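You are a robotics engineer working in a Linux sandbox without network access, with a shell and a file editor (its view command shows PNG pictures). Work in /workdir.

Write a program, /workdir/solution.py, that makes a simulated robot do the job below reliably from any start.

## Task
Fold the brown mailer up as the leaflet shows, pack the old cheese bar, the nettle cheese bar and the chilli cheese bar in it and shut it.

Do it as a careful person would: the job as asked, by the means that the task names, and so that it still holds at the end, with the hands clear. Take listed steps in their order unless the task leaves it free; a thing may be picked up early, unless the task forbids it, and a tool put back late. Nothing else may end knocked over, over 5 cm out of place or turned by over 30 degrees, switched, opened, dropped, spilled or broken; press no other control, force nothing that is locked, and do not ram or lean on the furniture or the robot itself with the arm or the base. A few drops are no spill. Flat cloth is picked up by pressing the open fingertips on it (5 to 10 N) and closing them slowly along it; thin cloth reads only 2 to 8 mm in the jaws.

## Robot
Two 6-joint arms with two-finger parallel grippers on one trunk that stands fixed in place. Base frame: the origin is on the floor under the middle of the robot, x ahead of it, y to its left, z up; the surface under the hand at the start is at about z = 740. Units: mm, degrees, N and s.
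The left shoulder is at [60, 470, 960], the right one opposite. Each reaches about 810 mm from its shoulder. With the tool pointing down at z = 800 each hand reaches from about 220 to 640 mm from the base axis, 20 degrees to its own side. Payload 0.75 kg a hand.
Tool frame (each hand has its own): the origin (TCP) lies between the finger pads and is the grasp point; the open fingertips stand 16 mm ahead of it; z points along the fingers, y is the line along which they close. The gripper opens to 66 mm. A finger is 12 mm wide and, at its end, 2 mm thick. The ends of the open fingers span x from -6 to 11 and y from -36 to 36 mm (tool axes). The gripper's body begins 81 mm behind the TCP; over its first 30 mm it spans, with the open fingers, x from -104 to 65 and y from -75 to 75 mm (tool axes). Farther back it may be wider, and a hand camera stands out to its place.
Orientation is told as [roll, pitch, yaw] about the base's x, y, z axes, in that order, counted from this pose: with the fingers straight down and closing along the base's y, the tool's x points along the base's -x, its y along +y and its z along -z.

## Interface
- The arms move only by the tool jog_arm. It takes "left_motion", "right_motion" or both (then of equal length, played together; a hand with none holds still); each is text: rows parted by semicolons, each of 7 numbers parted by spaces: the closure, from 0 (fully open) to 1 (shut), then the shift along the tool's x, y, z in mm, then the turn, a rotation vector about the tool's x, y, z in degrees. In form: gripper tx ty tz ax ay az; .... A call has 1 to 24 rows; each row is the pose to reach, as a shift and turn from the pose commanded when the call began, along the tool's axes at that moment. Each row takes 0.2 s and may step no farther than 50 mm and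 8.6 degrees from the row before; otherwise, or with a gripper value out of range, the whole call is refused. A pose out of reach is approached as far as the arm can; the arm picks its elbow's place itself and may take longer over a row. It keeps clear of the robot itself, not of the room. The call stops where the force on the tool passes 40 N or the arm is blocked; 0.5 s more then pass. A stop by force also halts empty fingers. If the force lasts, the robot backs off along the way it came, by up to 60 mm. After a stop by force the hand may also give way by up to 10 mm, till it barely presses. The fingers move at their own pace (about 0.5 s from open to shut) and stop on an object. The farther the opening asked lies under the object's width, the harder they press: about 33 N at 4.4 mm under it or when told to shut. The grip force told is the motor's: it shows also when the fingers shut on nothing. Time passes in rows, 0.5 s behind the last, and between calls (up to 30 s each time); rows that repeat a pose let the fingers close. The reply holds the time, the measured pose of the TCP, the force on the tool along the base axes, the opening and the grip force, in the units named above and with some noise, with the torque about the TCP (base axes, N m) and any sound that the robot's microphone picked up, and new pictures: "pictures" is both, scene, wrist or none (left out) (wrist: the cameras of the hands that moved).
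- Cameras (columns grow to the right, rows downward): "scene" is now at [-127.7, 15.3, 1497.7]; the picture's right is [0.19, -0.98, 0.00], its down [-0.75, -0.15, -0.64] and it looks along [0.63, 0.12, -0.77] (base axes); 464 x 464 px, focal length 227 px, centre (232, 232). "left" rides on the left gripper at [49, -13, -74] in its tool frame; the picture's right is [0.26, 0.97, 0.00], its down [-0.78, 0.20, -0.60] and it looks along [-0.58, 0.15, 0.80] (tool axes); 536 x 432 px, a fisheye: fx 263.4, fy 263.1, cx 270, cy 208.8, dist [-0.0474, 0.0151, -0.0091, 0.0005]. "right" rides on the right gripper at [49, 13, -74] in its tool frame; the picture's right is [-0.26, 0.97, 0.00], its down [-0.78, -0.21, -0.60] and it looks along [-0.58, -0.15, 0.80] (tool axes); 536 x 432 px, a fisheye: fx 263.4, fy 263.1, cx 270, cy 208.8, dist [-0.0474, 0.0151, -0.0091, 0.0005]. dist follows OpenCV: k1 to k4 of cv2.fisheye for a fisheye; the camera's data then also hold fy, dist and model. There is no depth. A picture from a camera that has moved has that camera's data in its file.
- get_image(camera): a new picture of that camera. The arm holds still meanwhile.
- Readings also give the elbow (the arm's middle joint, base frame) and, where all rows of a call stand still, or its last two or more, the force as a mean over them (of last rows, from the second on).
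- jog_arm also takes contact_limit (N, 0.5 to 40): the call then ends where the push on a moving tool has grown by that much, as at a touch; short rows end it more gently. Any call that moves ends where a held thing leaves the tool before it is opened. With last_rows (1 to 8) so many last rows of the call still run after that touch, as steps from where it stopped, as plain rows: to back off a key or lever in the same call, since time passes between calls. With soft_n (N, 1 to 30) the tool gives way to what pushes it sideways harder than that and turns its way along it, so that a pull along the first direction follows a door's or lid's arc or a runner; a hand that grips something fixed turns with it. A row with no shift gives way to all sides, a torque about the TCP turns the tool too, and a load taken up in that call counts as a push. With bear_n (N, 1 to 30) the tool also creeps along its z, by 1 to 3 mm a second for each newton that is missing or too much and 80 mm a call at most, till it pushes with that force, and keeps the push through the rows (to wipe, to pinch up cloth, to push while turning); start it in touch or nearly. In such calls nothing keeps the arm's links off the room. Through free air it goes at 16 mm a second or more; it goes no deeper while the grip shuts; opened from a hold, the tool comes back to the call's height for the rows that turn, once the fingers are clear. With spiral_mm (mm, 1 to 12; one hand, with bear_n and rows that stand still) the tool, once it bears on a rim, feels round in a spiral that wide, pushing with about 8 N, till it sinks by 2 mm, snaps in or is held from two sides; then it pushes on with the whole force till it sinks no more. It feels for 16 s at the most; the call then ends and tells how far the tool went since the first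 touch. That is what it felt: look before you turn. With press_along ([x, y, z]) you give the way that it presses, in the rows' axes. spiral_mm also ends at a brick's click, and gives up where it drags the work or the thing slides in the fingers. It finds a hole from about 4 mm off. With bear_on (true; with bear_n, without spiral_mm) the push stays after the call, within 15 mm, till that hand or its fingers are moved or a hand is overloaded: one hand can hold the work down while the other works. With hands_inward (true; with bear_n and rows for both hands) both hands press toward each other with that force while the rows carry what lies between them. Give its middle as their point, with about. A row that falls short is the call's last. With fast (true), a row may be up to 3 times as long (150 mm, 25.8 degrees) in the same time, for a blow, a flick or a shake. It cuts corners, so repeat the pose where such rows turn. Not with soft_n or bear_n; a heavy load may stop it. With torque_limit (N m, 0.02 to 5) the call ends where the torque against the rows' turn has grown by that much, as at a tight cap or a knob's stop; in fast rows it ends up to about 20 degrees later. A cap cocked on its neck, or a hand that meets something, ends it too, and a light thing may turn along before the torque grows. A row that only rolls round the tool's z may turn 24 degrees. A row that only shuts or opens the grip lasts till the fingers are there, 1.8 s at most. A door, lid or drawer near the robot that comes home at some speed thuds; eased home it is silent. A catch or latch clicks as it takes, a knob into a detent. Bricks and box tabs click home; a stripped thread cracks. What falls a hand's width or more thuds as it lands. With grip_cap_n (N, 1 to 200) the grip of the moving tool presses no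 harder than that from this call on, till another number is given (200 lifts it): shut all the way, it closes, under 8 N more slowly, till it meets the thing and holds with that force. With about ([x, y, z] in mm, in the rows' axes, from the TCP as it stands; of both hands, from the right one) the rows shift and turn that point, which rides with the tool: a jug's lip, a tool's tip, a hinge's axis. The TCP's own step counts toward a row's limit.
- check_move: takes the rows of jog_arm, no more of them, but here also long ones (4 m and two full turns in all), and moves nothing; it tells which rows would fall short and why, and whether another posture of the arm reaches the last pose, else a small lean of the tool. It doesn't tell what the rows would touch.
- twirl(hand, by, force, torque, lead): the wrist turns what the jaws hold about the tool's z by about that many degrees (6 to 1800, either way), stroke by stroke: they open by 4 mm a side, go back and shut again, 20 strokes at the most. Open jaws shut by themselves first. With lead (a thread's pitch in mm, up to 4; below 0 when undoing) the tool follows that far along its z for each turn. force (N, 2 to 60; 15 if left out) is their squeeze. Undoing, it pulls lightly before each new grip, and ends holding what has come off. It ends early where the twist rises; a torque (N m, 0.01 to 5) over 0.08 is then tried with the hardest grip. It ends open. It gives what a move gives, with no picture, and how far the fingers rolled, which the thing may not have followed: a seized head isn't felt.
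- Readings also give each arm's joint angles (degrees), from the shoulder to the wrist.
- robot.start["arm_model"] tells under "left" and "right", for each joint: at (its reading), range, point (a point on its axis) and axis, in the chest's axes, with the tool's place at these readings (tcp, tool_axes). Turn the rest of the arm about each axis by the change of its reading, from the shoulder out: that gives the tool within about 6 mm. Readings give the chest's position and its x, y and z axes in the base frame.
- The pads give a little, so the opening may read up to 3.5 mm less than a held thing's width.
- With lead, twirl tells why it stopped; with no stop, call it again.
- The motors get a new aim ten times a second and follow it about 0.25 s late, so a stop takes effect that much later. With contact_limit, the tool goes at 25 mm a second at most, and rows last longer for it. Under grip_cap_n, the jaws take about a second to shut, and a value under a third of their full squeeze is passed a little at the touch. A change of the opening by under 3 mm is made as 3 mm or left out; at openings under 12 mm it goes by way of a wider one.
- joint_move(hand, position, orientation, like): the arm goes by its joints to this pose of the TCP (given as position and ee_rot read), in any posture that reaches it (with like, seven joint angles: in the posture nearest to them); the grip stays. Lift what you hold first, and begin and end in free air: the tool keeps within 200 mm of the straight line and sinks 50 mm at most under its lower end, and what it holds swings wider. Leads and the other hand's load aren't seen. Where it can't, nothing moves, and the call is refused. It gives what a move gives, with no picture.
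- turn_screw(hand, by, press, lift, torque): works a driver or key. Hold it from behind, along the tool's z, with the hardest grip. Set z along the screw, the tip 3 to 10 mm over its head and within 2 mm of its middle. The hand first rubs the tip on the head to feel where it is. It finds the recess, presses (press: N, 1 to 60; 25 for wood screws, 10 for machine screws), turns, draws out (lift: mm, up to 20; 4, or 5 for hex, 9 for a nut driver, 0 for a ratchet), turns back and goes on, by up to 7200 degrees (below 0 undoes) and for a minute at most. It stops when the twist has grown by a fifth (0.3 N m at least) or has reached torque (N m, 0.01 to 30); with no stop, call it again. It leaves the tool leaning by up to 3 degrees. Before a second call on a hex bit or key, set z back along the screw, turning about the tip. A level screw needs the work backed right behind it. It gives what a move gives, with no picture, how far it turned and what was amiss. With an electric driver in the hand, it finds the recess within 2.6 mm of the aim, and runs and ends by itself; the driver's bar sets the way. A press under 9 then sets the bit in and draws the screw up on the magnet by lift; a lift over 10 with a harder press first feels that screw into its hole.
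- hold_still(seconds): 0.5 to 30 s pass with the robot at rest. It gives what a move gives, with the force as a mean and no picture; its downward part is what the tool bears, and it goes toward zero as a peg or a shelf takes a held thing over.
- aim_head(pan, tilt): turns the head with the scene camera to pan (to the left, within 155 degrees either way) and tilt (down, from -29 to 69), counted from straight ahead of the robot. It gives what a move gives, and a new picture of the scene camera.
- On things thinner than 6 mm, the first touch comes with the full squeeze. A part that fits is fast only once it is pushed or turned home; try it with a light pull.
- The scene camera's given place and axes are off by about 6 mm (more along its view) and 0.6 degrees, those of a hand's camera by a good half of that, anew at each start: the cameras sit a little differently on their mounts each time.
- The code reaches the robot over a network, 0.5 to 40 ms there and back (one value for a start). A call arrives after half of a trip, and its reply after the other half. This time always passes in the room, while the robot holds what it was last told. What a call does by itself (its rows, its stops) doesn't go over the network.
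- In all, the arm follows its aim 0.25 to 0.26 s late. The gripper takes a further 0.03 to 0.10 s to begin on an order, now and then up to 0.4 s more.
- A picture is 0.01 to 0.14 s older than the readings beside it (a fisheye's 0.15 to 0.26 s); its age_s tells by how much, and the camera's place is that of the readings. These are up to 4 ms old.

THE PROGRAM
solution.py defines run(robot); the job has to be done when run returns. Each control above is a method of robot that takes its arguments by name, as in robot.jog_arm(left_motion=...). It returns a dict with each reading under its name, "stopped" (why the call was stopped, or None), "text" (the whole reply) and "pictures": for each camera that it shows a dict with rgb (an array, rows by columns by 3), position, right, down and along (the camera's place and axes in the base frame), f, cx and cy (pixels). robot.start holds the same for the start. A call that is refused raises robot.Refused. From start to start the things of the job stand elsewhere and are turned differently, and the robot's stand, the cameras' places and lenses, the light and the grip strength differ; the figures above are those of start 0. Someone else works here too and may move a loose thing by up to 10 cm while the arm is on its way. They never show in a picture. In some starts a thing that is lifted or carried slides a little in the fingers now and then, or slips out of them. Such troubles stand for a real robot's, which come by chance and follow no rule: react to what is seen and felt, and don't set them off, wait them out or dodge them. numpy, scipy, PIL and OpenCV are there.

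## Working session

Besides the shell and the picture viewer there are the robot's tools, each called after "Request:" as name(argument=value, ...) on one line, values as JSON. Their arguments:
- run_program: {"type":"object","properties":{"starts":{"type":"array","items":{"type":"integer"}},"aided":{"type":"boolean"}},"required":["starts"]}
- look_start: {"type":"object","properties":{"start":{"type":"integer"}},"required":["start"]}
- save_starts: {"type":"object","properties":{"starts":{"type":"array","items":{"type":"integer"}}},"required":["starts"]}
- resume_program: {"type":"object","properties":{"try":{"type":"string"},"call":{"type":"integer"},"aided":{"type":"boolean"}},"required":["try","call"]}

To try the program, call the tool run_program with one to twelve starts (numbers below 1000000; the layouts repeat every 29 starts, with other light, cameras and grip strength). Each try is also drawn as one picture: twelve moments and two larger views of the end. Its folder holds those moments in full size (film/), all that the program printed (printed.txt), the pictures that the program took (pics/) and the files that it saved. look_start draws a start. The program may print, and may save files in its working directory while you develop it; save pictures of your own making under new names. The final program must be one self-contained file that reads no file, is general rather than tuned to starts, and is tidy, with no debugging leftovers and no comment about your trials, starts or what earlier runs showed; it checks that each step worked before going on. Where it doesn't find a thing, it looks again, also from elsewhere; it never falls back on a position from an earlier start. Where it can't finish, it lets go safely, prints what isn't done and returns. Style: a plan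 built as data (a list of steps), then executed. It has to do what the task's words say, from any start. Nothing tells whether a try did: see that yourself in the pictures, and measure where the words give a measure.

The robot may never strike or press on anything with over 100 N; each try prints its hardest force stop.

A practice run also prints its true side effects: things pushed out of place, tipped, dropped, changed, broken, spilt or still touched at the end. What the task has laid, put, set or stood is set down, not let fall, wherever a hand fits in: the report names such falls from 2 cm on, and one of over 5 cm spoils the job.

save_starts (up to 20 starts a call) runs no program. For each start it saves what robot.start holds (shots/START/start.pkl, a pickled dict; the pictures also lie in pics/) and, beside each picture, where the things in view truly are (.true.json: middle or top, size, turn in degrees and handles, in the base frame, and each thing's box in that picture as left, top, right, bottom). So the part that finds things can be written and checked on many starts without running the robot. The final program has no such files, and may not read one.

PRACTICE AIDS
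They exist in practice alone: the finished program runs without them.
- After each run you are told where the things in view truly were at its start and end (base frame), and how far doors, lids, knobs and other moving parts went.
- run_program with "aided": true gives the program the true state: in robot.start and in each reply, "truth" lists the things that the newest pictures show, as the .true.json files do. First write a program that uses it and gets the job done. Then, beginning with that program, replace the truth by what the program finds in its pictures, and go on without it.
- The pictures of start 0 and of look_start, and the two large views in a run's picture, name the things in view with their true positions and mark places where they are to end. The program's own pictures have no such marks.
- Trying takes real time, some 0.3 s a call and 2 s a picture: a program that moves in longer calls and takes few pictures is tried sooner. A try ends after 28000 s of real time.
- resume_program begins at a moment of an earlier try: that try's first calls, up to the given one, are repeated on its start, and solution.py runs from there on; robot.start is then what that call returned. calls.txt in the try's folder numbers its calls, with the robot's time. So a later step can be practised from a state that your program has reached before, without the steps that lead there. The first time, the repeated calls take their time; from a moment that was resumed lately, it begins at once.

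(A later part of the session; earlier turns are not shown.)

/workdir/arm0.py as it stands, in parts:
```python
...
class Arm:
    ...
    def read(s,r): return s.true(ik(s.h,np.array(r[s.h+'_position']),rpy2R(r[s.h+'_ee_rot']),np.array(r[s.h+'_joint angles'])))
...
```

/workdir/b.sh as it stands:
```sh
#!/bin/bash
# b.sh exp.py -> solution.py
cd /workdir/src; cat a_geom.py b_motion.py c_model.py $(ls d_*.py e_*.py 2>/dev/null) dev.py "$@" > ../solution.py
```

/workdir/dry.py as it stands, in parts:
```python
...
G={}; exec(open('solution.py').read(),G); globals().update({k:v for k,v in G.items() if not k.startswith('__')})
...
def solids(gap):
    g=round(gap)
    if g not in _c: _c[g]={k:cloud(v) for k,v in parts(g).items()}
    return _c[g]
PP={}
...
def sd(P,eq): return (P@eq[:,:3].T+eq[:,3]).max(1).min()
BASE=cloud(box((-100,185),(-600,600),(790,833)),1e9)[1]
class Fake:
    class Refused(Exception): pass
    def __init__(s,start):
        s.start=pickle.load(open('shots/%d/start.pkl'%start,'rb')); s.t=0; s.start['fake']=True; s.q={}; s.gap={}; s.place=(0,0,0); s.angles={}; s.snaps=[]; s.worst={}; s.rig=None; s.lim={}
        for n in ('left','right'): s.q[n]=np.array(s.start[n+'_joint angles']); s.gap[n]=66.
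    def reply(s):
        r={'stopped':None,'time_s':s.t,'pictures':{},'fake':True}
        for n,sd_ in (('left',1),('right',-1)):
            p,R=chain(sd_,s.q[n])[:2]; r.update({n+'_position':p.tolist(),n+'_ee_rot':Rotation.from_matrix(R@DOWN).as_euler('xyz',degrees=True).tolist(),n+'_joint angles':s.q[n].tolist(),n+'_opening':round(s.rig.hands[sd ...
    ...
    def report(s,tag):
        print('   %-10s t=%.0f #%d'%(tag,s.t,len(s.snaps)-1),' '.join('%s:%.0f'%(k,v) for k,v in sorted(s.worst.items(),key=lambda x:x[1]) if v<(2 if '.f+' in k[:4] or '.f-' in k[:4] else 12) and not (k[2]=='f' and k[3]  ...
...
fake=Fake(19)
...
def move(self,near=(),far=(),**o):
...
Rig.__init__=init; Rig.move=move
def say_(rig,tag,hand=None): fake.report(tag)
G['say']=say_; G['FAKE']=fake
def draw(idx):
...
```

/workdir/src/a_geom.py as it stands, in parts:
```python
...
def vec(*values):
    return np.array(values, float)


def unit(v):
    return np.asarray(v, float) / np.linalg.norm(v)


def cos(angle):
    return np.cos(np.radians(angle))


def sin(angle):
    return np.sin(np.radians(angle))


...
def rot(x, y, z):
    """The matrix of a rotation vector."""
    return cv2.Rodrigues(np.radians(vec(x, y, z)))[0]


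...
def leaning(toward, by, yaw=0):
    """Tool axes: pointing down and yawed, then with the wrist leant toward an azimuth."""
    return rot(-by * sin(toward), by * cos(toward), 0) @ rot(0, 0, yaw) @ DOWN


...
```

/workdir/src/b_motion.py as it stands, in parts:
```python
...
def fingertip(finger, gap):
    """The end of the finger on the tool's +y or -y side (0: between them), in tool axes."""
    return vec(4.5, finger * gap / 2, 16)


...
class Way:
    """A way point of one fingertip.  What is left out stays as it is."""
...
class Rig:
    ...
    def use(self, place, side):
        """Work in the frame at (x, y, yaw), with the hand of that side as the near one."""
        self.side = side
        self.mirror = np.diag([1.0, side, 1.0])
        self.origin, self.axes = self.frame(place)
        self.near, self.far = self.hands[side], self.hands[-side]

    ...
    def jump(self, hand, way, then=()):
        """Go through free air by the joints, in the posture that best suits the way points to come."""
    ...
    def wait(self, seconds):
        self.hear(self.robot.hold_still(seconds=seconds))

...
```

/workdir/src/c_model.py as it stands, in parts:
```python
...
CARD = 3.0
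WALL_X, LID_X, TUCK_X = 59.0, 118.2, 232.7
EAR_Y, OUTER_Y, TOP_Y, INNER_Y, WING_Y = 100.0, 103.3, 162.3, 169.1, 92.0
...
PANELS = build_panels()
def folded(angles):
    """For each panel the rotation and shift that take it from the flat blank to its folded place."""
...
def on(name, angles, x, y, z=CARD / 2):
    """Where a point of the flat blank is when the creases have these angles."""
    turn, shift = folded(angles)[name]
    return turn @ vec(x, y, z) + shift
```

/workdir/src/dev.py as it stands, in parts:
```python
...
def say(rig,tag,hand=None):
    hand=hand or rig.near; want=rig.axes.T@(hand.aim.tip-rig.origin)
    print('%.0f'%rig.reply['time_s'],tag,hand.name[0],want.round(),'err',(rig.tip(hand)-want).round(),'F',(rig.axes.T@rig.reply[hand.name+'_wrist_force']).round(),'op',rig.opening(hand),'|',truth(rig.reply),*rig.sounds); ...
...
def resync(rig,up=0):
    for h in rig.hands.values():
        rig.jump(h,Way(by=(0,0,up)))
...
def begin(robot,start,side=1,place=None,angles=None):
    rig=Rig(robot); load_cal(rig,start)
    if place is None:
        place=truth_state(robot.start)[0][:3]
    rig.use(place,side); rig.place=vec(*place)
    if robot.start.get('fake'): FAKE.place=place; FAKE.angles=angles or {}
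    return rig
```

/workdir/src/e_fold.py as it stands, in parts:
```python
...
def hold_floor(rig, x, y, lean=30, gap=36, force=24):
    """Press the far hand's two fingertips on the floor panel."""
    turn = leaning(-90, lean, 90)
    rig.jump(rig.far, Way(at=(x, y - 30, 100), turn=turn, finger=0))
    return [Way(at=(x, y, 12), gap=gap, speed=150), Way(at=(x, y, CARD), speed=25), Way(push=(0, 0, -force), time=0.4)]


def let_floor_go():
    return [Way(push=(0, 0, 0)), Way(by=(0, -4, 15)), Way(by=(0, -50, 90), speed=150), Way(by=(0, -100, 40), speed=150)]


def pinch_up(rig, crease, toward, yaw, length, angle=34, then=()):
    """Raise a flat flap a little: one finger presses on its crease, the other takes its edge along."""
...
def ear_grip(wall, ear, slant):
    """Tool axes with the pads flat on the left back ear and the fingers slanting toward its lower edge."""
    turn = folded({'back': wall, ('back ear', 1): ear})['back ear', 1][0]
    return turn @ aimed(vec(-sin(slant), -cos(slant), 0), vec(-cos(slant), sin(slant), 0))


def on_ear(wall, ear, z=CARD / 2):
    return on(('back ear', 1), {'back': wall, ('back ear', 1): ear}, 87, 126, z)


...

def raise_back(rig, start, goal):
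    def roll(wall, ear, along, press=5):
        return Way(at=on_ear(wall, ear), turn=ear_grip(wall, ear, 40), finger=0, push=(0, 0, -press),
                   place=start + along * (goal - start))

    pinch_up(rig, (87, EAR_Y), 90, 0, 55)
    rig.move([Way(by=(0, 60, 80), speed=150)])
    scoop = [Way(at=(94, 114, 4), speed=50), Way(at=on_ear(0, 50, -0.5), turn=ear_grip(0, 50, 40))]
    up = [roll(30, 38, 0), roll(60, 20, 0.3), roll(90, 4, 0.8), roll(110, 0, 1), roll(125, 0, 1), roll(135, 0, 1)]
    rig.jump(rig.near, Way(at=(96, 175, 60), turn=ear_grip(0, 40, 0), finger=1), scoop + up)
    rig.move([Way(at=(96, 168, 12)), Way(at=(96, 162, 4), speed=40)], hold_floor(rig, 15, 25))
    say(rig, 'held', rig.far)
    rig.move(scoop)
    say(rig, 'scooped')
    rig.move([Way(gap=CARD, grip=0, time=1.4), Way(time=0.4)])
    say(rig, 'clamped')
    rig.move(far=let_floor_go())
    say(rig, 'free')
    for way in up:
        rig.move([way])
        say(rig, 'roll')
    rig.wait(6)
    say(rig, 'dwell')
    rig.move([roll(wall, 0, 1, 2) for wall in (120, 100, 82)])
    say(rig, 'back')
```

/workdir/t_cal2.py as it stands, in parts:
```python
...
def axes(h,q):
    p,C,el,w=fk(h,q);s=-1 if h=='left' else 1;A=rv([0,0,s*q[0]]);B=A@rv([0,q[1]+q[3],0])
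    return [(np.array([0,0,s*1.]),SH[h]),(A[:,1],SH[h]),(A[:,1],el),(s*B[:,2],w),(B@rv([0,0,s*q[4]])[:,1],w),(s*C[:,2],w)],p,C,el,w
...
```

Request:
resume_program(try="runs/021_start19", call=17, aided=true)

```text
start 19: the program ran to its end; ended at 63 s after 13 calls; force stops 0; side effects: none; picture: runs/022_start19/film.png
truly, at the start (base frame, mm): brown mailer middle [370.0, 39.0, 741.0], turned -95.0 degrees; old cheese bar middle [411.0, 369.0, 749.0], turned -141.0 degrees; brown mailer inside top [374.0, 39.0, 743.0], turned -95.0 degrees; nettle cheese bar middle [654.0, 180.0, 749.0], turned -92.0 degrees; chilli cheese bar middle [436.0, -393.0, 749.0], turned 121.0 degrees; brown mailer left inner wall middle [387.0, 236.0, 741.0], turned to 0.0 degrees (shut 90.0, open 0.0); brown mailer left wall top middle [384.0, 204.0, 741.0], turned to 0.0 degrees (shut 90.0, open 0.0); brown mailer left outer wall middle [382.0, 172.0, 741.0], turned to -0.0 degrees (shut 90.0, open 0.0); brown mailer left back ear middle [468.0, 157.0, 741.0], turned to 0.0 degrees (shut 90.0, open 0.0); brown mailer left front ear middle [294.0, 172.0, 741.0], turned to -0.0 degrees (shut 90.0, open 0.0); brown mailer right wall top middle [356.0, -126.0, 741.0], turned to 0.0 degrees (shut 90.0, open 0.0); brown mailer right inner wall middle [353.0, -158.0, 741.0], turned to 0.0 degrees (shut 90.0, open 0.0); brown mailer right outer wall middle [359.0, -93.0, 741.0], turned to -0.0 degrees (shut 90.0, open 0.0); brown mailer right front ear middle [272.0, -79.0, 741.0], turned to -0.0 degrees (shut 90.0, open 0.0); brown mailer left lid wing middle [556.0, 137.0, 741.0], turned to 0.0 degrees (shut 90.0, open 0.0); brown mailer right back ear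 middle [446.0, -94.0, 741.0], turned to 0.0 degrees (shut 90.0, open 0.0)
truly, at the end (base frame, mm): brown mailer middle [357.0, 33.0, 741.0], turned -102.0 degrees; old cheese bar middle [411.0, 369.0, 749.0], turned -141.0 degrees; brown mailer inside top [361.0, 32.0, 743.0], turned -102.0 degrees; nettle cheese bar middle [654.0, 180.0, 749.0], turned -92.0 degrees; chilli cheese bar middle [436.0, -393.0, 749.0], turned 121.0 degrees; brown mailer left inner wall middle [397.0, 227.0, 744.0], turned to 1.1 degrees (shut 90.0, open 0.0); brown mailer left lid wing middle [475.0, 125.0, 853.0], turned to 0.1 degrees (shut 90.0, open 0.0); brown mailer left wall top middle [390.0, 196.0, 742.0], turned to 1.1 degrees (shut 90.0, open 0.0); brown mailer left back ear middle [439.0, 143.0, 771.0], turned to 22.9 degrees (shut 90.0, open 0.0); brown mailer left outer wall middle [384.0, 164.0, 742.0], turned to 0.6 degrees (shut 90.0, open 0.0); brown mailer left front ear middle [297.0, 174.0, 742.0], turned to 1.3 degrees (shut 90.0, open 0.0); brown mailer right lid wing middle [429.0, -97.0, 853.0], turned to 0.0 degrees (shut 90.0, open 0.0); brown mailer right inner wall middle [318.0, -161.0, 742.0], turned to 0.2 degrees (shut 90.0, open 0.0); brown mailer right back ear middle [399.0, -104.0, 768.0], turned to -1.3 degrees (shut 90.0, open 0.0); brown mailer lid middle [451.0, 14.0, 852.0], turned to -0.2 degrees (shut 90.0, open 0.0); brown mailer right wall top middle [324.0, -129.0, 742.0], turned to 0.7 degrees (shut 90.0, open 0.0)
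truly, parts that move: brown mailer left inner wall turns from 90 (shut) to 0 (open) degrees: 0 at the start, 0 to 4.2 on the way, 1.1 at the end; brown mailer left wall top turns from 90 (shut) to 0 (open) degrees: 0 at the start, 0 to 9.7 on the way, 1.1 at the end; brown mailer left outer wall turns from 90 (shut) to 0 (open) degrees: -0 at the start, -12.6 to 3.7 on the way, 0.6 at the end; brown mailer left back ear turns from 90 (shut) to 0 (open) degrees: 0 at the start, 0 to 49.9 on the way, 22.9 at the end; brown mailer left front ear turns from 90 (shut) to 0 (open) degrees: -0 at the start, -9.7 to 1.3 on the way, 1.3 at the end; brown mailer right wall top turns from 90 (shut) to 0 (open) degrees: 0 at the start, 0 to 0.7 on the way, 0.7 at the end; brown mailer right inner wall turns from 90 (shut) to 0 (open) degrees: 0 at the start, 0 to 0.2 on the way, 0.2 at the end; brown mailer right outer wall turns from 90 (shut) to 0 (open) degrees: -0 at the start, -0 to -0 on the way, 0 at the end
43 roll l [ 75. 120.  29.] err [ 1.  2. -2.] F [ 6. -2. -2.] op 2.1 | M300,68 y8 z741 t0 Lbe=38 b=26
45 roll l [99. 97. 30.] err [-3.  1. -2.] F [2. 1. 7.] op 2.2 | M311,55 y-2 z742 t0 Lbe=25 b=55
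46 roll l [143.  58.  30.] err [-3. -2. -0.] F [-6.  3.  4.] op 2.3 | M334,47 y-23 z743 t1 Lbe=23 b=84
48 roll l [134.  59.  28.] err [-0.  2. -2.] F [ 4. -1. -1.] op 2.5 | M335,47 y-23 z743 t1 Lbe=22 Lo=-5 Lt=3 b=105
49 roll l [128.  60.  24.] err [3. 2. 2.] F [ 0.  2. 15.] op 3.3 | M336,46 y-23 z746 t2 Lbe=23 Lo=-11 Lt=8 b=118
50 roll l [124.  60.  21.] err [7. 2. 4.] F [ 4. -0. 16.] op 5.1 | M336,46 y-23 z747 t3 Lbe=22 Lo=-13 Lt=10 b=123
51 roll l [122.  61.  19.] err [11.  3.  7.] F [ 6. -0. 23.] op 6.5 | M335,46 y-23 z746 t2 Lbe=16 Lfe=-10 Lo=-10 Lt=7 b=127
57 dwell l [122.  61.  19.] err [10.  3.  7.] F [ 4. -2. 26.] op 5.4 | M335,44 y-22 z747 t3 Lbe=13 Lfe=-4 Lo=-8 Lt=5 b=129
60 back l [147.  57.  29.] err [-1.  0. -1.] F [-7.  2.  3.] op 1.9 | M355,27 y-12 z775 t13 Lbe=14 Li=4 Lo=4 Lt=5 b=85
63 off l [ 69. 240. 114.] err [ 1.  0. -1.] F [ 8. -1. -4.] op 30.5 | M357,33 y-12 z741 t0 Lbe=23
```

```bash
cd /workdir/src && python3 - <<'E'
s=open('e_fold.py').read()
i=s.index('def raise_back')
s=s[:i]+'''def raise_back(rig):
    slant = 32

    def roll(wall, ear, press):
        return Way(at=on_ear(wall, ear), turn=ear_grip(wall, ear, slant), finger=0, push=(0, 0, -press))

    def behind(wall, off=0, force=0):
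        push = force * vec(cos(wall + 115), 0, sin(wall + 115))
        return Way(at=on('back', {'back': wall}, WALL_X + 50, -10, -off), turn=leaning(-65, 25), finger=0, push=push)

    pinch_up(rig, (87, EAR_Y), 90, 0, 55)
    rig.move([Way(by=(0, 60, 80), speed=150)])
    scoop = [Way(at=(94, 114, 4), speed=50), Way(at=on_ear(0, 46, -0.5), turn=ear_grip(0, 46, slant))]
    up = [roll(25, 34, 0), roll(50, 12, 2), roll(75, -8, 3), roll(80, -3, 4)]
    over = [roll(100, -3, 5), roll(122, -3, 6)]
    rig.jump(rig.near, Way(at=(96, 175, 60), turn=ear_grip(0, 40, 0), finger=1), scoop + up + over)
    rig.move([Way(at=(96, 168, 12)), Way(at=(96, 162, 4), speed=40)], hold_floor(rig, -20, 35))
    rig.move(scoop + [Way(gap=CARD, grip=0, time=1.2), Way(time=0.2)])
    say(rig, 'clamped')
    rig.move(up)
    say(rig, 'up')
    rig.move(far=let_floor_go() + [Way(at=(-20, -260, 130), speed=150)])
    say(rig, 'free')
    rig.move(over, [Way(at=(130, -230, 110), turn=leaning(-65, 25), gap=0, speed=150)])
    say(rig, 'over')
    rig.move(far=[Way(at=(110, -10, 80), speed=150), behind(112, 12), behind(126, 0, 5)])
    say(rig, 'met', rig.far)
    rig.move([Way(gap=24, push=(0, 0, 0), time=0.6), Way(by=-60 * ear_grip(122, -3, slant)[:, 2]), Way(by=(0, 40, 50))])
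    say(rig, 'off', rig.far)
    rig.move(far=[behind(135, 0, 7), behind(143, 0, 8)])
    say(rig, 'pressed', rig.far)
    rig.wait(7)
    say(rig, 'dwell', rig.far)
    for wall in (125, 110, 95, 78):
        rig.move(far=[behind(wall, 0, (wall - 78) / 9)])
        say(rig, 'back', rig.far)
    rig.move(far=[Way(by=(40, -20, 20)), Way(at=(130, -260, 130), speed=150)], pictures='both')
    say(rig, 'done', rig.far)


'''
open('e_fold.py','w').write(s)
E
cat > x1.py <<'E'
def run(robot):
    rig=begin(robot,19,place=(299,69,8))
    if not robot.start.get('fake'): resync(rig)
    rig.jump(rig.far,Way(at=(40,-260,130),turn=leaning(-90,20),finger=0))
    raise_back(rig)
E
cd .. && python3 - <<'E'
s=open('dry.py').read()
s=s.replace("def say_(rig,tag,hand=None): fake.report(tag)","def say_(rig,tag,hand=None):\n    fake.report(tag); fake.angles.update(G.get('EXPECT',{}).get(tag,{}))")
open('dry.py','w').write(s)
E
echo "EXPECT={'clamped':{'back':80},'free':{'back':80},'over':{'back':116},'met':{'back':126},'dwell':{'back':78}}" >> src/x1.py; ./b.sh x1.py && python3 dry.py | cut -c1-250
```

```text
   pinch      t=7 #22  | l reach402 q4[1,1] q5[39,44] q6[41,41]
   lifted     t=9 #28  | l reach509 q4[-18,-5] q5[47,85] q6[47,59]
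   clamped    t=24 #63  | l reach507 q4[-126,-19] q5[-69,89] q6[54,155] r reach519 q4[25,28] q5[31,37] q6[-53,-51]
   up         t=28 #72 l.f-/Lbe:-8 l.rail/Lw:1 l.fish/table:11 | l reach419 q4[-124,-85] q5[-64,-52] q6[25,145]
   free       t=31 #80  | r reach519 q4[26,40] q5[31,41] q6[-91,-53]
   over       t=35 #88 l.f+/Lbe:-7 l.fish/Li:5 l.rail/Li:9 l.fish/table:9 | l reach299 q4[-81,-38] q5[-63,-53] q6[-44,17] r reach520 q4[26,38] q5[42,70] q6[-83,13]
   TROUBLE    t=35 #95 r.fish/l:-10 r.f-/l:-6 r.f+/l:-5 r.f-/b:-5 r.f+/b:-4 l.fish/Li:5 r.fish/Rw:6 r.fish/t:6 l.rail/Li:9 r.motor/l:9 r.rail/Rw:9 l.fish/table:9 | r reach601 q4[24,26] q5[59,80] q6[16,40]
the right hand cannot reach
```

```bash
cd /workdir/src && sed -i 's/slant = 32/slant = 35/; s/WALL_X + 50, -10, -off), turn=leaning(-65, 25)/WALL_X + 50, -45, -off), turn=leaning(-72, 28)/; s/Way(at=(130, -230, 110), turn=leaning(-65, 25)/Way(at=(110, -230, 110), turn=leaning(-72, 28)/; s/Way(at=(110, -10, 80), speed=150)/Way(at=(85, -60, 65), speed=150)/' e_fold.py && cd .. && ./b.sh x1.py && python3 dry.py | cut -c1-250 | tail -n +3
```

```text
   clamped    t=24 #63  | l reach507 q4[-127,-19] q5[-72,89] q6[54,157] r reach519 q4[25,28] q5[31,37] q6[-53,-51]
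   up         t=28 #72 l.f-/Lbe:-8 l.rail/Lw:1 | l reach430 q4[-126,-88] q5[-68,-53] q6[28,146]
   free       t=32 #80  | r reach519 q4[26,40] q5[31,41] q6[-91,-53]
   over       t=35 #88 l.f+/Lbe:-7 l.fish/Li:9 l.rail/Li:11 | l reach300 q4[-82,-34] q5[-59,-49] q6[-44,20] r reach490 q4[31,38] q5[42,63] q6[-84,8]
   met        t=38 #94 r.fish/Rw:-13 r.fish/l:-11 r.f-/l:-6 r.f-/b:-5 r.f+/l:-5 r.f+/b:-4 r.fish/t:3 r.motor/Rw:5 r.rail/Rw:8 l.fish/Li:9 r.motor/l:11 l.rail/Li:11 | r reach549 q4[29,32] q5[49,61] q6[11,28]
   off        t=41 #100 r.f-/b:-3 r.fish/Rw:2 l.rail/base:5 r.fish/l:6 l.fish/Li:9 l.rail/Li:11 | l reach226 q4[-64,-34] q5[-60,-53] q6[-45,-30]
   pressed    t=42 #101 r.f-/l:-8 r.fish/Rw:-7 r.f+/l:-6 r.f-/b:-6 r.f+/b:-6 r.fish/l:-3 r.motor/Rw:9 r.rail/Rw:11 | r reach514 q4[32,33] q5[47,48] q6[25,26]
   dwell      t=49 #101  | 
   back       t=49 #102 r.motor/Rw:-12 r.motor/l:-11 r.motor/t:-8 r.rail/Rw:5 r.rail/l:8 r.wrist/t:9 r.wrist/Rw:10 r.wrist/l:11 | r reach519 q4[32,32] q5[48,50] q6[26,27]
   back       t=50 #103 r.motor/Rw:-22 r.motor/l:-21 r.motor/t:-18 r.rail/Rw:-5 r.rail/l:-2 r.wrist/t:-0 r.rail/t:2 | r reach527 q4[31,31] q5[52,52] q6[27,27]
   back       t=51 #104 r.motor/Rw:-30 r.motor/l:-28 r.motor/t:-20 r.f-/l:-12 r.f-/Rw:-12 r.rail/l:-11 r.f+/l:-11 r.rail/Rw:-11 r.rail/t:-10 r.wrist/t:-0 | r reach537 q4[30,30] q5[54,54] q6[28,28]
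   back       t=52 #105 r.motor/Rw:-31 r.motor/l:-28 r.motor/t:-20 r.f-/l:-13 r.f+/l:-13 r.f-/Rw:-12 r.rail/t:-11 r.rail/l:-10 r.rail/Rw:-10 r.f-/b:-4 r.f+/b:-4 r.wrist/t:-0 | r reach548 q4[30,30] q5[55,57] q6[28,28]
   done       t=54 #111 r.motor/l:-19 r.motor/Rw:-17 r.motor/t:-16 r.rail/t:-11 r.rail/l:-9 r.rail/Rw:-8 r.fish/Rw:-5 r.f+/l:-5 r.fish/l:-3 r.f-/Rw:-3 r.fish/t:-2 r.wrist/t:8 | r reach567 q4[28,30] q5[58,68] q6[7,28]
```

Request:
resume_program(try="runs/021_start19", call=4, aided=true)

```text
start 19: the program ran to its end; ended at 68 s after 25 calls; force stops 0; side effects: cheese mailer on the floor; picture: runs/023_start19/film.png
truly, at the start (base frame, mm): brown mailer middle [370.0, 39.0, 741.0], turned -95.0 degrees; old cheese bar middle [411.0, 369.0, 749.0], turned -141.0 degrees; brown mailer inside top [374.0, 39.0, 743.0], turned -95.0 degrees; nettle cheese bar middle [654.0, 180.0, 749.0], turned -92.0 degrees; chilli cheese bar middle [436.0, -393.0, 749.0], turned 121.0 degrees; brown mailer left inner wall middle [387.0, 236.0, 741.0], turned to 0.0 degrees (shut 90.0, open 0.0); brown mailer left wall top middle [384.0, 204.0, 741.0], turned to 0.0 degrees (shut 90.0, open 0.0); brown mailer left outer wall middle [382.0, 172.0, 741.0], turned to -0.0 degrees (shut 90.0, open 0.0); brown mailer left back ear middle [468.0, 157.0, 741.0], turned to 0.0 degrees (shut 90.0, open 0.0); brown mailer left front ear middle [294.0, 172.0, 741.0], turned to -0.0 degrees (shut 90.0, open 0.0); brown mailer right wall top middle [356.0, -126.0, 741.0], turned to 0.0 degrees (shut 90.0, open 0.0); brown mailer right inner wall middle [353.0, -158.0, 741.0], turned to 0.0 degrees (shut 90.0, open 0.0); brown mailer right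 outer wall middle [359.0, -93.0, 741.0], turned to -0.0 degrees (shut 90.0, open 0.0); brown mailer right front ear middle [272.0, -79.0, 741.0], turned to -0.0 degrees (shut 90.0, open 0.0); brown mailer left lid wing middle [556.0, 137.0, 741.0], turned to 0.0 degrees (shut 90.0, open 0.0); brown mailer right back ear middle [446.0, -94.0, 741.0], turned to 0.0 degrees (shut 90.0, open 0.0)
truly, at the end (base frame, mm): brown mailer middle [524.0, 122.0, 53.0], turned -34.0 degrees; old cheese bar middle [411.0, 369.0, 749.0], turned -141.0 degrees; nettle cheese bar middle [654.0, 180.0, 749.0], turned -92.0 degrees; chilli cheese bar middle [436.0, -393.0, 749.0], turned 121.0 degrees; leaflet middle [843.0, -32.0, 873.0], turned -93.0 degrees
truly, parts that move: brown mailer left inner wall turns from 90 (shut) to 0 (open) degrees: 0 at the start, 0 to 0 on the way, -0 at the end; brown mailer left wall top turns from 90 (shut) to 0 (open) degrees: 0 at the start, 0 to 0 on the way, -0 at the end; brown mailer left outer wall turns from 90 (shut) to 0 (open) degrees: -0 at the start, -0 to 0.2 on the way, -0 at the end; brown mailer left back ear turns from 90 (shut) to 0 (open) degrees: 0 at the start, -1.7 to 46.2 on the way, 1.8 at the end; brown mailer left front ear turns from 90 (shut) to 0 (open) degrees: -0 at the start, -0 to -0 on the way, 0 at the end; brown mailer right wall top turns from 90 (shut) to 0 (open) degrees: 0 at the start, 0 to 0 on the way, -0 at the end; brown mailer right inner wall turns from 90 (shut) to 0 (open) degrees: 0 at the start, 0 to 0 on the way, -0 at the end; brown mailer right outer wall turns from 90 (shut) to 0 (open) degrees: -0 at the start, -0 to 0.2 on the way, 0.2 at the end
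19 pinch l [87. 97.  3.] err [-2.  2. -2.] F [-6.  8. 24.] op 56.6 | M299,70 y9 z742 t0 
22 lifted l [87. 97.  3.] err [-2.  1. -1.] F [-6.  9. 24.] op 54.8 | M299,70 y9 z742 t0 Lbe=38
36 clamped l [ 87. 119.  19.] err [1. 2. 1.] F [3. 0. 3.] op 1.9 | M300,69 y8 z741 t0 Lbe=46
40 up l [ 65. 126.  29.] err [ 2.  3. -4.] F [ 6. -1. -6.] op 2.0 | M300,69 y8 z741 t0 b=78
44 free l [ 65. 126.  29.] err [ 1.  2. -2.] F [ 6. -1. -3.] op 2.0 | M298,68 y8 z742 t1 b=77
48 over l [ 45. 126.  26.] err [-1.  2. -2.] F [ 4. -2.  5.] op 2.0 | M294,68 y7 z742 t0 Lbe=-2 b=120
50 met r [ 31. -45.  43.] err [-7. -2. -9.] F [10.  8. -4.] op 0.0 | M281,70 y2 z742 t0 Lbe=2 b=121
53 off r [ 31. -45.  43.] err [-13.   0.  -9.] F [ 2.  3. -3.] op 0.0 | M524,122 y56 z53 t59 
54 pressed r [ 20. -45.  33.] err [-11.  -2. -11.] F [ 7.  6. -2.] op 0.0 | M524,122 y56 z53 t59 
62 dwell r [ 20. -45.  33.] err [-12.  -2. -11.] F [ 5.  4. -1.] op 0.0 | M524,122 y56 z53 t59 
63 back r [ 32. -45.  43.] err [-14.   1.  -8.] F [-7. -7.  3.] op 0.0 | M524,122 y56 z53 t59 
64 back r [ 43. -45.  49.] err [-11.   2.  -4.] F [-8. -7.  2.] op 0.0 | M524,122 y56 z53 t59 
64 back r [ 56. -45.  51.] err [-7.  2. -1.] F [-9. -8.  2.] op 0.0 | M524,122 y56 z53 t59 
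65 back r [ 71. -45.  50.] err [ 1. -0.  2.] F [-8. -8.  0.] op 0.0 | M524,122 y56 z53 t59 
68 done r [ 130. -260.  130.] err [ 1. -3. -3.] F [10.  4. -3.] op 0.0 | M524,122 y56 z53 t59
```

```bash
cd /workdir/src && python3 - <<'E'
s=open('e_fold.py').read()
i=s.index('def raise_back')
s=s[:i]+'''def raise_back(rig, goal):
    slant = 40

    def roll(wall, ear, press, **more):
        return Way(at=on_ear(wall, ear), turn=ear_grip(wall, ear, slant), finger=0, push=(0, 0, -press), **more)

    pinch_up(rig, (87, EAR_Y), 90, 0, 55)
    rig.move([Way(by=(0, 60, 80), speed=150)])
    scoop = [Way(at=(94, 114, 4), speed=50), Way(at=on_ear(0, 48, -0.5), turn=ear_grip(0, 48, slant))]
    up = [roll(25, 36, 0), roll(50, 12, 2), roll(72, -12, 3), roll(76, -5, 2)]
    rig.jump(rig.near, Way(at=(96, 175, 60), turn=ear_grip(0, 40, 0), finger=1), scoop + up)
    rig.move([Way(at=(96, 168, 12)), Way(at=(96, 162, 4), speed=40)], hold_floor(rig, -20, 0))
    rig.move(scoop + [Way(gap=CARD, grip=0, time=1.2), Way(time=0.2)])
    say(rig, 'clamped')
    rig.move(up)
    say(rig, 'up')
    drag = unit(rig.axes.T @ vec(*goal[:2] - rig.origin[:2], 0)) * 6 + (0, 0, -10)
    rig.move([Way(time=0.6), roll(76, -5, 2, place=goal, time=2.4), Way(time=0.6)],
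             [Way(push=drag, time=0.6), Way(at=(-20, 0, CARD), turn=leaning(-90, 30, 90), place=goal, time=2.4),
              Way(push=(0, 0, -10), time=0.6)])
    rig.use(goal, rig.side)
    say(rig, 'moved')
    rig.move(far=let_floor_go() + [Way(at=(-20, -280, 130), speed=150)])
    say(rig, 'free')
    for wall in (100, 120, 130, 136, 142):
        rig.move([roll(wall, -6, 6)])
        say(rig, 'over')
    rig.wait(7)
    say(rig, 'dwell')
    for wall in (110, 95, 85, 80):
        rig.move([roll(wall, -3, 3)])
        say(rig, 'back')
    rig.move([Way(gap=30, push=(0, 0, 0), time=0.6), Way(by=-60 * ear_grip(80, 0, slant)[:, 2]), Way(by=(0, 40, 50))], pictures='both')
    say(rig, 'off')


'''
open('e_fold.py','w').write(s)
E
cat > x1.py <<'E'
def run(robot):
    rig=begin(robot,19,place=(299,69,8))
    if not robot.start.get('fake'): resync(rig)
    rig.jump(rig.far,Way(at=(40,-260,130),turn=leaning(-90,20),finger=0))
    raise_back(rig,vec(380,10,0))
E
cd .. && ./b.sh x1.py && python3 dry.py | cut -c1-200 | tail -n +3
```

```text
   clamped    t=24 #64 l.rail/table:11 | l reach507 q4[-20,99] q5[41,89] q6[-68,59] r reach490 q4[29,33] q5[28,34] q6[-61,-57]
   up         t=28 #73  | l reach449 q4[50,81] q5[53,74] q6[-139,-29]
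   moved      t=32 #82  | l reach471 q4[65,81] q5[53,61] q6[-139,-116] r reach490 q4[33,36] q5[27,28] q6[-67,-61]
   free       t=35 #90  | r reach478 q4[31,40] q5[27,44] q6[-98,-63]
   over       t=37 #92  | l reach456 q4[67,82] q5[43,56] q6[-150,-123]
   TROUBLE    t=37 #94  | l reach396 q4[89,116] q5[38,41] q6[-195,-160]
the left arm would meet a joint limit
```

Request:
resume_program(try="runs/021_start19", call=4, aided=true)

```text
start 19: the program crashed; ended at 49 s after 17 calls; force stops 0; side effects: cheese mailer left back ear is still touched; picture: runs/024_start19/film.png
truly, at the start (base frame, mm): brown mailer middle [370.0, 39.0, 741.0], turned -95.0 degrees; old cheese bar middle [411.0, 369.0, 749.0], turned -141.0 degrees; brown mailer inside top [374.0, 39.0, 743.0], turned -95.0 degrees; nettle cheese bar middle [654.0, 180.0, 749.0], turned -92.0 degrees; chilli cheese bar middle [436.0, -393.0, 749.0], turned 121.0 degrees; brown mailer left inner wall middle [387.0, 236.0, 741.0], turned to 0.0 degrees (shut 90.0, open 0.0); brown mailer left wall top middle [384.0, 204.0, 741.0], turned to 0.0 degrees (shut 90.0, open 0.0); brown mailer left outer wall middle [382.0, 172.0, 741.0], turned to -0.0 degrees (shut 90.0, open 0.0); brown mailer left back ear middle [468.0, 157.0, 741.0], turned to 0.0 degrees (shut 90.0, open 0.0); brown mailer left front ear middle [294.0, 172.0, 741.0], turned to -0.0 degrees (shut 90.0, open 0.0); brown mailer right wall top middle [356.0, -126.0, 741.0], turned to 0.0 degrees (shut 90.0, open 0.0); brown mailer right inner wall middle [353.0, -158.0, 741.0], turned to 0.0 degrees (shut 90.0, open 0.0); brown mailer right outer wall middle [359.0, -93.0, 741.0], turned to -0.0 degrees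 (shut 90.0, open 0.0); brown mailer right front ear middle [272.0, -79.0, 741.0], turned to -0.0 degrees (shut 90.0, open 0.0); brown mailer left lid wing middle [556.0, 137.0, 741.0], turned to 0.0 degrees (shut 90.0, open 0.0); brown mailer right back ear middle [446.0, -94.0, 741.0], turned to 0.0 degrees (shut 90.0, open 0.0)
truly, at the end (base frame, mm): brown mailer middle [365.0, 18.0, 741.0], turned -97.0 degrees; old cheese bar middle [411.0, 369.0, 749.0], turned -141.0 degrees; brown mailer inside top [369.0, 18.0, 743.0], turned -97.0 degrees; nettle cheese bar middle [654.0, 180.0, 749.0], turned -92.0 degrees; chilli cheese bar middle [436.0, -393.0, 749.0], turned 121.0 degrees; brown mailer left back ear middle [435.0, 137.0, 769.0], turned to 2.2 degrees (shut 90.0, open 0.0); brown mailer left outer wall middle [382.0, 150.0, 742.0], turned to 0.3 degrees (shut 90.0, open 0.0); brown mailer left wall top middle [386.0, 183.0, 742.0], turned to 0.0 degrees (shut 90.0, open 0.0); brown mailer left lid wing middle [424.0, 126.0, 858.0], turned to 0.1 degrees (shut 90.0, open 0.0); brown mailer left inner wall middle [390.0, 215.0, 742.0], turned to 0.0 degrees (shut 90.0, open 0.0); brown mailer back wall middle [419.0, 11.0, 771.0], turned to 97.6 degrees (shut 90.0, open 0.0); brown mailer left front ear middle [294.0, 155.0, 742.0], turned to 0.2 degrees (shut 90.0, open 0.0); brown mailer lid middle [409.0, 13.0, 857.0], turned to -1.4 degrees (shut 90.0, open 0.0); brown mailer right inner wall middle [339.0, -178.0, 742.0], turned to 0.0 degrees (shut 90.0, open 0.0); brown mailer right lid wing middle [395.0, -100.0, 858.0], turned to 0.0 degrees (shut 90.0, open 0.0); brown mailer right wall top middle [344.0, -146.0, 742.0], turned to 0.0 degrees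 (shut 90.0, open 0.0)
truly, parts that move: brown mailer left inner wall turns from 90 (shut) to 0 (open) degrees: 0 at the start, 0 to 0 on the way, 0 at the end; brown mailer left wall top turns from 90 (shut) to 0 (open) degrees: 0 at the start, 0 to 0 on the way, 0 at the end; brown mailer left outer wall turns from 90 (shut) to 0 (open) degrees: -0 at the start, -0 to 0.3 on the way, 0.3 at the end; brown mailer left back ear turns from 90 (shut) to 0 (open) degrees: 0 at the start, -3.2 to 48.2 on the way, 2.2 at the end; brown mailer left front ear turns from 90 (shut) to 0 (open) degrees: -0 at the start, -0 to 0.2 on the way, 0.2 at the end; brown mailer right wall top turns from 90 (shut) to 0 (open) degrees: 0 at the start, 0 to 0 on the way, 0 at the end; brown mailer right inner wall turns from 90 (shut) to 0 (open) degrees: 0 at the start, 0 to 0 on the way, 0 at the end; brown mailer right outer wall turns from 90 (shut) to 0 (open) degrees: -0 at the start, -0 to -0 on the way, 0 at the end
19 pinch l [87. 97.  3.] err [-2.  1. -2.] F [-5.  8. 23.] op 57.1 | M299,70 y9 z742 t0 
22 lifted l [87. 97.  3.] err [-1.  1. -1.] F [-6.  8. 23.] op 55.2 | M299,70 y9 z742 t0 Lbe=38
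36 clamped l [ 87. 119.  19.] err [2. 1. 0.] F [3. 0. 4.] op 1.9 | M299,70 y8 z741 t0 Lbe=48
40 up l [ 68. 126.  28.] err [ 3.  3. -2.] F [ 5. -2. -5.] op 2.1 | M299,70 y8 z741 t0 Lbe=-3 b=73
44 moved l [ 68. 126.  28.] err [-0.  5. -2.] F [-7.  4.  3.] op 2.1 | M367,20 y-6 z741 t0 Lbe=2 b=72 l=-2
48 free l [ 68. 126.  28.] err [-1.  2. -2.] F [-6.  2.  4.] op 2.0 | M365,19 y-7 z742 t0 Lbe=2 b=73 l=-2
49 over l [ 57. 126.  30.] err [-1.  3. -3.] F [ 7. -2. -1.] op 2.0 | M365,18 y-7 z741 t0 Lbe=2 b=98
Traceback (most recent call last):
  File "solution.py", line 537, in run
    raise_back(rig,vec(380,10,0))
    ~~~~~~~~~~^^^^^^^^^^^^^^^^^^^
  File "solution.py", line 484, in raise_back
    rig.move([roll(wall, -6, 6)])
    ~~~~~~~~^^^^^^^^^^^^^^^^^^^^^
  File "solution.py", line 280, in move
    rows = {hand: [(aim.grip, *hand.follow(aim)) for aim in aims + aims[-1:] * (count - len(aims))]
                               ~~~~~~~~~~~^^^^^
  File "solution.py", line 212, in follow
    raise Trouble(f'the {self.name} arm would meet a joint limit')
<run_path>.Trouble: the left arm would meet a joint limit
```

```bash
cd /workdir/src && sed -i 's/finger=1), scoop + up)/finger=1), scoop + up + [roll(140, -6, 0, place=goal)])/; s/0)) \* 6 + (0, 0, -10)/0)) * 11 + (0, 0, -11)/' e_fold.py && cd .. && ./b.sh x1.py && python3 dry.py | cut -c1-200 | tail -n +3
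```

```text
   clamped    t=24 #64 l.rail/table:11 | l reach507 q4[-131,-19] q5[-78,89] q6[54,161] r reach490 q4[29,33] q5[28,34] q6[-61,-57]
   up         t=28 #73  | l reach449 q4[-130,-99] q5[-73,-52] q6[41,151]
   moved      t=32 #82  | l reach471 q4[-115,-99] q5[-60,-52] q6[41,64] r reach490 q4[33,36] q5[27,28] q6[-67,-61]
   free       t=36 #90  | r reach478 q4[31,40] q5[27,44] q6[-98,-63]
   over       t=37 #92  | l reach456 q4[-113,-98] q5[-55,-43] q6[30,57]
   over       t=38 #94  | l reach396 q4[-91,-64] q5[-40,-37] q6[-15,20]
   over       t=39 #95 l.rail/Lbe:9 | l reach350 q4[-55,-46] q5[-41,-38] q6[-38,-26]
   over       t=40 #96 l.rail/Lbe:3 l.rail/Lo:5 l.rail/table:8 l.rail/Lt:10 l.rail/Li:11 | l reach331 q4[-38,-38] q5[-45,-45] q6[-50,-50]
   over       t=41 #97 l.rail/Lbe:-3 l.rail/Lo:-2 l.rail/table:-2 l.rail/Lt:1 l.rail/Li:3 | l reach324 q4[-30,-30] q5[-50,-50] q6[-60,-60]
   dwell      t=48 #97  | 
   back       t=49 #100 l.rail/Lbe:9 l.rail/Lo:11 | l reach375 q4[-77,-37] q5[-45,-37] q6[-49,6]
   back       t=50 #102  | l reach413 q4[-99,-85] q5[-44,-39] q6[17,37]
   back       t=51 #103  | l reach440 q4[-109,-104] q5[-51,-47] q6[45,53]
   back       t=52 #104  | l reach454 q4[-112,-112] q5[-55,-55] q6[60,60]
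   off        t=55 #110  | l reach454 q4[-122,-112] q5[-66,-55] q6[60,64]
```

Request:
resume_program(try="runs/021_start19", call=4, aided=true)

```text
start 19: the program ran to its end; ended at 68 s after 27 calls; force stops 0; side effects: none; picture: runs/025_start19/film.png
truly, at the start (base frame, mm): brown mailer middle [370.0, 39.0, 741.0], turned -95.0 degrees; old cheese bar middle [411.0, 369.0, 749.0], turned -141.0 degrees; brown mailer inside top [374.0, 39.0, 743.0], turned -95.0 degrees; nettle cheese bar middle [654.0, 180.0, 749.0], turned -92.0 degrees; chilli cheese bar middle [436.0, -393.0, 749.0], turned 121.0 degrees; brown mailer left inner wall middle [387.0, 236.0, 741.0], turned to 0.0 degrees (shut 90.0, open 0.0); brown mailer left wall top middle [384.0, 204.0, 741.0], turned to 0.0 degrees (shut 90.0, open 0.0); brown mailer left outer wall middle [382.0, 172.0, 741.0], turned to -0.0 degrees (shut 90.0, open 0.0); brown mailer left back ear middle [468.0, 157.0, 741.0], turned to 0.0 degrees (shut 90.0, open 0.0); brown mailer left front ear middle [294.0, 172.0, 741.0], turned to -0.0 degrees (shut 90.0, open 0.0); brown mailer right wall top middle [356.0, -126.0, 741.0], turned to 0.0 degrees (shut 90.0, open 0.0); brown mailer right inner wall middle [353.0, -158.0, 741.0], turned to 0.0 degrees (shut 90.0, open 0.0); brown mailer right outer wall middle [359.0, -93.0, 741.0], turned to -0.0 degrees (shut 90.0, open 0.0); brown mailer right front ear middle [272.0, -79.0, 741.0], turned to -0.0 degrees (shut 90.0, open 0.0); brown mailer left lid wing middle [556.0, 137.0, 741.0], turned to 0.0 degrees (shut 90.0, open 0.0); brown mailer right back ear middle [446.0, -94.0, 741.0], turned to 0.0 degrees (shut 90.0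, open 0.0)
truly, at the end (base frame, mm): brown mailer middle [369.0, 12.0, 741.0], turned -95.0 degrees; old cheese bar middle [411.0, 369.0, 749.0], turned -141.0 degrees; brown mailer inside top [373.0, 12.0, 743.0], turned -95.0 degrees; nettle cheese bar middle [654.0, 180.0, 749.0], turned -92.0 degrees; chilli cheese bar middle [436.0, -393.0, 749.0], turned 121.0 degrees; brown mailer left lid wing middle [464.0, 118.0, 856.0], turned to 0.1 degrees (shut 90.0, open 0.0); brown mailer left back ear middle [444.0, 132.0, 769.0], turned to 2.6 degrees (shut 90.0, open 0.0); brown mailer left inner wall middle [386.0, 210.0, 743.0], turned to 0.6 degrees (shut 90.0, open 0.0); brown mailer left wall top middle [383.0, 178.0, 742.0], turned to 0.4 degrees (shut 90.0, open 0.0); brown mailer right inner wall middle [352.0, -185.0, 742.0], turned to -0.0 degrees (shut 90.0, open 0.0); brown mailer left outer wall middle [380.0, 145.0, 742.0], turned to 0.7 degrees (shut 90.0, open 0.0); brown mailer right lid wing middle [445.0, -108.0, 856.0], turned to 0.0 degrees (shut 90.0, open 0.0); brown mailer right wall top middle [355.0, -153.0, 742.0], turned to -0.1 degrees (shut 90.0, open 0.0); brown mailer right back ear middle [424.0, -119.0, 769.0], turned to -1.2 degrees (shut 90.0, open 0.0); brown mailer right outer wall middle [358.0, -120.0, 742.0], turned to 0.2 degrees (shut 90.0, open 0.0); brown mailer left front ear middle [293.0, 145.0, 743.0], turned to 1.3 degrees (shut 90.0, open 0.0)
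truly, parts that move: brown mailer left inner wall turns from 90 (shut) to 0 (open) degrees: 0 at the start, 0 to 0.7 on the way, 0.6 at the end; brown mailer left wall top turns from 90 (shut) to 0 (open) degrees: 0 at the start, -0.7 to 0.5 on the way, 0.4 at the end; brown mailer left outer wall turns from 90 (shut) to 0 (open) degrees: -0 at the start, -0 to 3.6 on the way, 0.7 at the end; brown mailer left back ear turns from 90 (shut) to 0 (open) degrees: 0 at the start, -10.8 to 47.4 on the way, 2.6 at the end; brown mailer left front ear turns from 90 (shut) to 0 (open) degrees: -0 at the start, -0 to 3.3 on the way, 1.3 at the end; brown mailer right wall top turns from 90 (shut) to 0 (open) degrees: 0 at the start, -0.1 to 0 on the way, -0.1 at the end; brown mailer right inner wall turns from 90 (shut) to 0 (open) degrees: 0 at the start, 0 to 0 on the way, -0 at the end; brown mailer right outer wall turns from 90 (shut) to 0 (open) degrees: -0 at the start, -0 to 0.3 on the way, 0.2 at the end
19 pinch l [87. 97.  3.] err [-2.  3. -2.] F [-6.  8. 23.] op 55.5 | M299,70 y9 z742 t0 
22 lifted l [87. 97.  3.] err [-2.  3. -1.] F [-6.  7. 23.] op 53.4 | M299,70 y9 z742 t0 Lbe=37
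37 clamped l [ 87. 119.  19.] err [ 1. -0.  1.] F [ 5. -2.  3.] op 1.9 | M300,69 y8 z741 t0 Lbe=47 b=2
41 up l [ 68. 126.  28.] err [ 3.  3. -4.] F [  9.  -3. -10.] op 2.0 | M300,69 y8 z741 t0 Lbe=-2 b=74
45 moved l [ 68. 126.  28.] err [-1.  6. -4.] F [-7.  5.  1.] op 1.9 | M390,5 y7 z742 t1 Lbe=-11 b=74
48 free l [ 68. 126.  28.] err [-2.  3. -3.] F [-5.  2.  2.] op 2.0 | M384,4 y4 z744 t1 Lbe=-9 b=73
50 over l [ 57. 126.  30.] err [-2.  3. -5.] F [ 8. -2. -3.] op 2.0 | M383,4 y5 z745 t2 Lbe=-10 Lfe=2 Lo=2 b=97
51 over l [ 47. 126.  27.] err [-1.  2. -4.] F [ 5. -4. -3.] op 2.0 | M382,4 y4 z748 t4 Lbe=-11 Lfe=3 Lo=4 b=117
52 over l [ 43. 126.  25.] err [-3.  1. -4.] F [ 2. -1.  4.] op 2.0 | M369,9 y-2 z742 t0 Lbe=-4 b=128
53 over l [ 41. 126.  23.] err [-3.  1. -4.] F [ 1. -1.  5.] op 2.0 | M369,9 y-3 z741 t0 Lbe=-4 b=134
54 over l [ 39. 126.  21.] err [-1.  2.  0.] F [ 1.  2. 15.] op 2.1 | M372,9 y-2 z744 t2 Lbe=-4 b=136
61 dwell l [ 39. 126.  21.] err [-0.  3.  1.] F [ 2.  1. 15.] op 2.0 | M373,9 y-2 z745 t2 Lbe=-4 b=137
62 back l [ 51. 126.  28.] err [-1.  2. -2.] F [-4.  2.  2.] op 1.9 | M368,12 y-5 z745 t2 Lbe=2 b=108
64 back l [ 58. 126.  30.] err [-2.  2. -3.] F [-7.  3.  4.] op 1.9 | M367,13 y-6 z746 t2 Lbe=3 b=93
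65 back l [ 63. 126.  29.] err [-2.  3. -2.] F [-7.  2.  3.] op 1.9 | M368,13 y-5 z749 t3 Lbe=3 Lo=2 b=84
65 back l [ 65. 126.  29.] err [-1.  2. -3.] F [-8.  2.  3.] op 1.9 | M369,12 y-5 z749 t3 Lbe=3 Lo=2 b=79
68 off l [ 72. 212. 117.] err [ 1.  0. -2.] F [ 8. -1. -4.] op 30.5 | M369,12 y-5 z741 t0 Lbe=3
```

```bash
cd /workdir && cat > clr.py <<'E'
import re
src=open('dry.py').read(); exec(src[:src.index('class Fake')])
def pts(states,skip=('floor',)):
    out=[]
    for a in states:
        F=folded(a)
        for n in PANELS:
            P=PP[n][::2]@F[n][0].T+F[n][1]
            if n not in skip and P[:,2].max()>6: out.append(P)
    return np.concatenate(out)
def pose(at,turn,finger=0,gap=0): return (vec(*at)-turn@fingertip(finger,gap),turn,gap)
def clear(ps,P,detail=False):
    p,R,g=ps; Q=(P-p)@R; Q=Q[(np.abs(Q[:,:2]).max(1)<140)]
    d={k:sd(Q,eq)-1.5 for k,(_,eq) in solids(g).items()} if len(Q) else {'x':99}
    d.update({k+'/table':(W@R.T+p)[:,2].min()-3 for k,(W,_) in solids(g).items() if k[:2] not in('f+','f-')})
    return {k:round(v) for k,v in d.items() if v<15} if detail else min(d.values())
def hh(a,b):
    A=np.concatenate([P[::3] for P,_ in solids(a[2]).values()])@a[1].T+a[0]; B=np.concatenate([P[::3] for P,_ in solids(b[2]).values()])@b[1].T+b[0]
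    return min(min(sd((A-b[0])@b[1],eq) for _,eq in solids(b[2]).values()),min(sd((B-a[0])@a[1],eq) for _,eq in solids(a[2]).values()))
def search(f,x0,sig,n=600,seed=0):
    rng=np.random.default_rng(seed); x=np.array(x0,float); b=f(x)
    for i in range(n):
        y=x+rng.normal(size=len(x))*np.array(sig)*rng.choice([1,.3,.1]); v=f(y)
        if v>b: x,b=y,v
    return x.round(),round(b,1)
E
cat > t1.py <<'E'
exec(open('clr.py').read())
P=pts([{'back':b,'front':f} for b in (86,) for f in (30,60,80,100,120,139)])
def push(th,y,lean): return pose(on('front',{'front':th},-59-48,y,0),leaning(90,lean,0)@np.eye(3) if 0 else rot(-lean,0,0)@leaning(180,15,90),1,45)
for yaw in (180,90,-90,135,-135):
    def f(x):
        ps=pose((x[0],x[1],3),leaning(x[2],x[3],yaw))
        return min(clear(ps,P),min(hh(ps,push(t,x[1]+55,25)) for t in (90,139))-5,(40-x[3]),x[1]+80)
    x,b=search(f,(25,-30,-110,35),(8,10,15,6),250); print(yaw,x,b,clear(pose((x[0],x[1],3),leaning(x[2],x[3],yaw)),P,1),hh(pose((x[0],x[1],3),leaning(x[2],x[3],yaw)),push(139,x[1]+55,25)))
print(clear(push(139,25,25),pts([{'back':86}]),1))
E
time python3 t1.py
```

```text
180 [  30.  -31. -149.   22.] 2.9 {'f+': 3, 'f-': 5, 'rail': 13, 'motor': 6, 'd405': 12, 'fish': 3} 9.393052743224814
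90 [  21.  -38. -115.   35.] -5.5 {'f+': -5, 'rail': -5, 'motor': 4, 'fish': -2} 1.1043390709345005
-90 [  29.  -10. -150.   23.] -1.2 {'f-': -1, 'rail': -2, 'motor': 14} 12.518067466999355
135 [  29.  -46. -124.   27.] -2.8 {'f+': -3, 'f-': 13, 'rail': -2, 'motor': 10, 'fish': -2} 6.688055108567582
-135 [  27.  -45. -111.   34.] -2.8 {'f+': 10, 'f-': -3, 'rail': -1, 'motor': 4, 'd405': -3, 'fish': -2} 27.79501249039852
{}
real	0m27.017s
user	0m49.355s
sys	0m1.141s
```

```bash
cd /workdir && cat > t1.py <<'E'
exec(open('clr.py').read())
def ear_tip(which,e,w=85,r=40):
    s=1 if which=='back' else -1
    return on((which+' ear',1),{which:w,(which+' ear',1):e},s*(59+20),100+r,-3)
hold=pose((-13,10,3),leaning(-90,30,90),0,30)
print('hold',clear(hold,pts([{'back':87,'front':87,('back ear',-1):93,('front ear',-1):93}]),1))
for which,seq in (('back',((-15,90,48),(30,90,48),(60,95,46),(90,105,44),(120,115,42),(155,122,42))),('front',((-15,90,25),(45,90,25),(90,90,25),(120,75,25),(155,62,30)))):
    for e,az,ln in seq:
        st={'back':85,'front':85}
        if which=='front': st['back ear',1]=93
        ps=pose(ear_tip(which,e),leaning(az,ln,az))
        P=pts([st],skip=('floor',(which+' ear',1))); E=pts([{**st,(which+' ear',1):e}],skip=[n for n in PANELS if n!=(which+' ear',1)])
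        print(which,e,ear_tip(which,e).round(),clear(ps,P,1),'ear',round(clear(ps,E)),'hh',round(hh(ps,hold)))
E
python3 t1.py
```

```text
hold {'f+': 5, 'rail': 0, 'motor': 12, 'fish': 4}
back -15 [ 75. 137.  20.] {'fish': 13, 'd405/table': 9} ear -3 hh 82
back 30 [ 45. 137.  23.] {'fish': 12, 'd405/table': 11} ear -3 hh 83
back 60 [ 28. 124.  24.] {'fish': 12} ear -1 hh 67
back 90 [ 21. 105.  25.] {} ear -1 hh 51
back 120 [24. 84. 25.] {'rail': 11, 'motor': 13} ear 0 hh 32
back 155 [40. 66. 23.] {'f+': 13, 'f-': 11, 'rail': 0, 'motor': 13, 'fish': 8} ear 0 hh 21
front -15 [-75. 137.  20.] {} ear -4 hh 55
front 45 [-36. 131.  24.] {} ear -4 hh 50
front 90 [-21. 105.  25.] {'f-': 14, 'rail': 12} ear -2 hh 31
front 120 [-24.  84.  25.] {'f-': 8, 'rail': 0} ear -1 hh 15
front 155 [-40.  66.  23.] {'f+': 7, 'f-': 7, 'rail': 1} ear -1 hh 7
```

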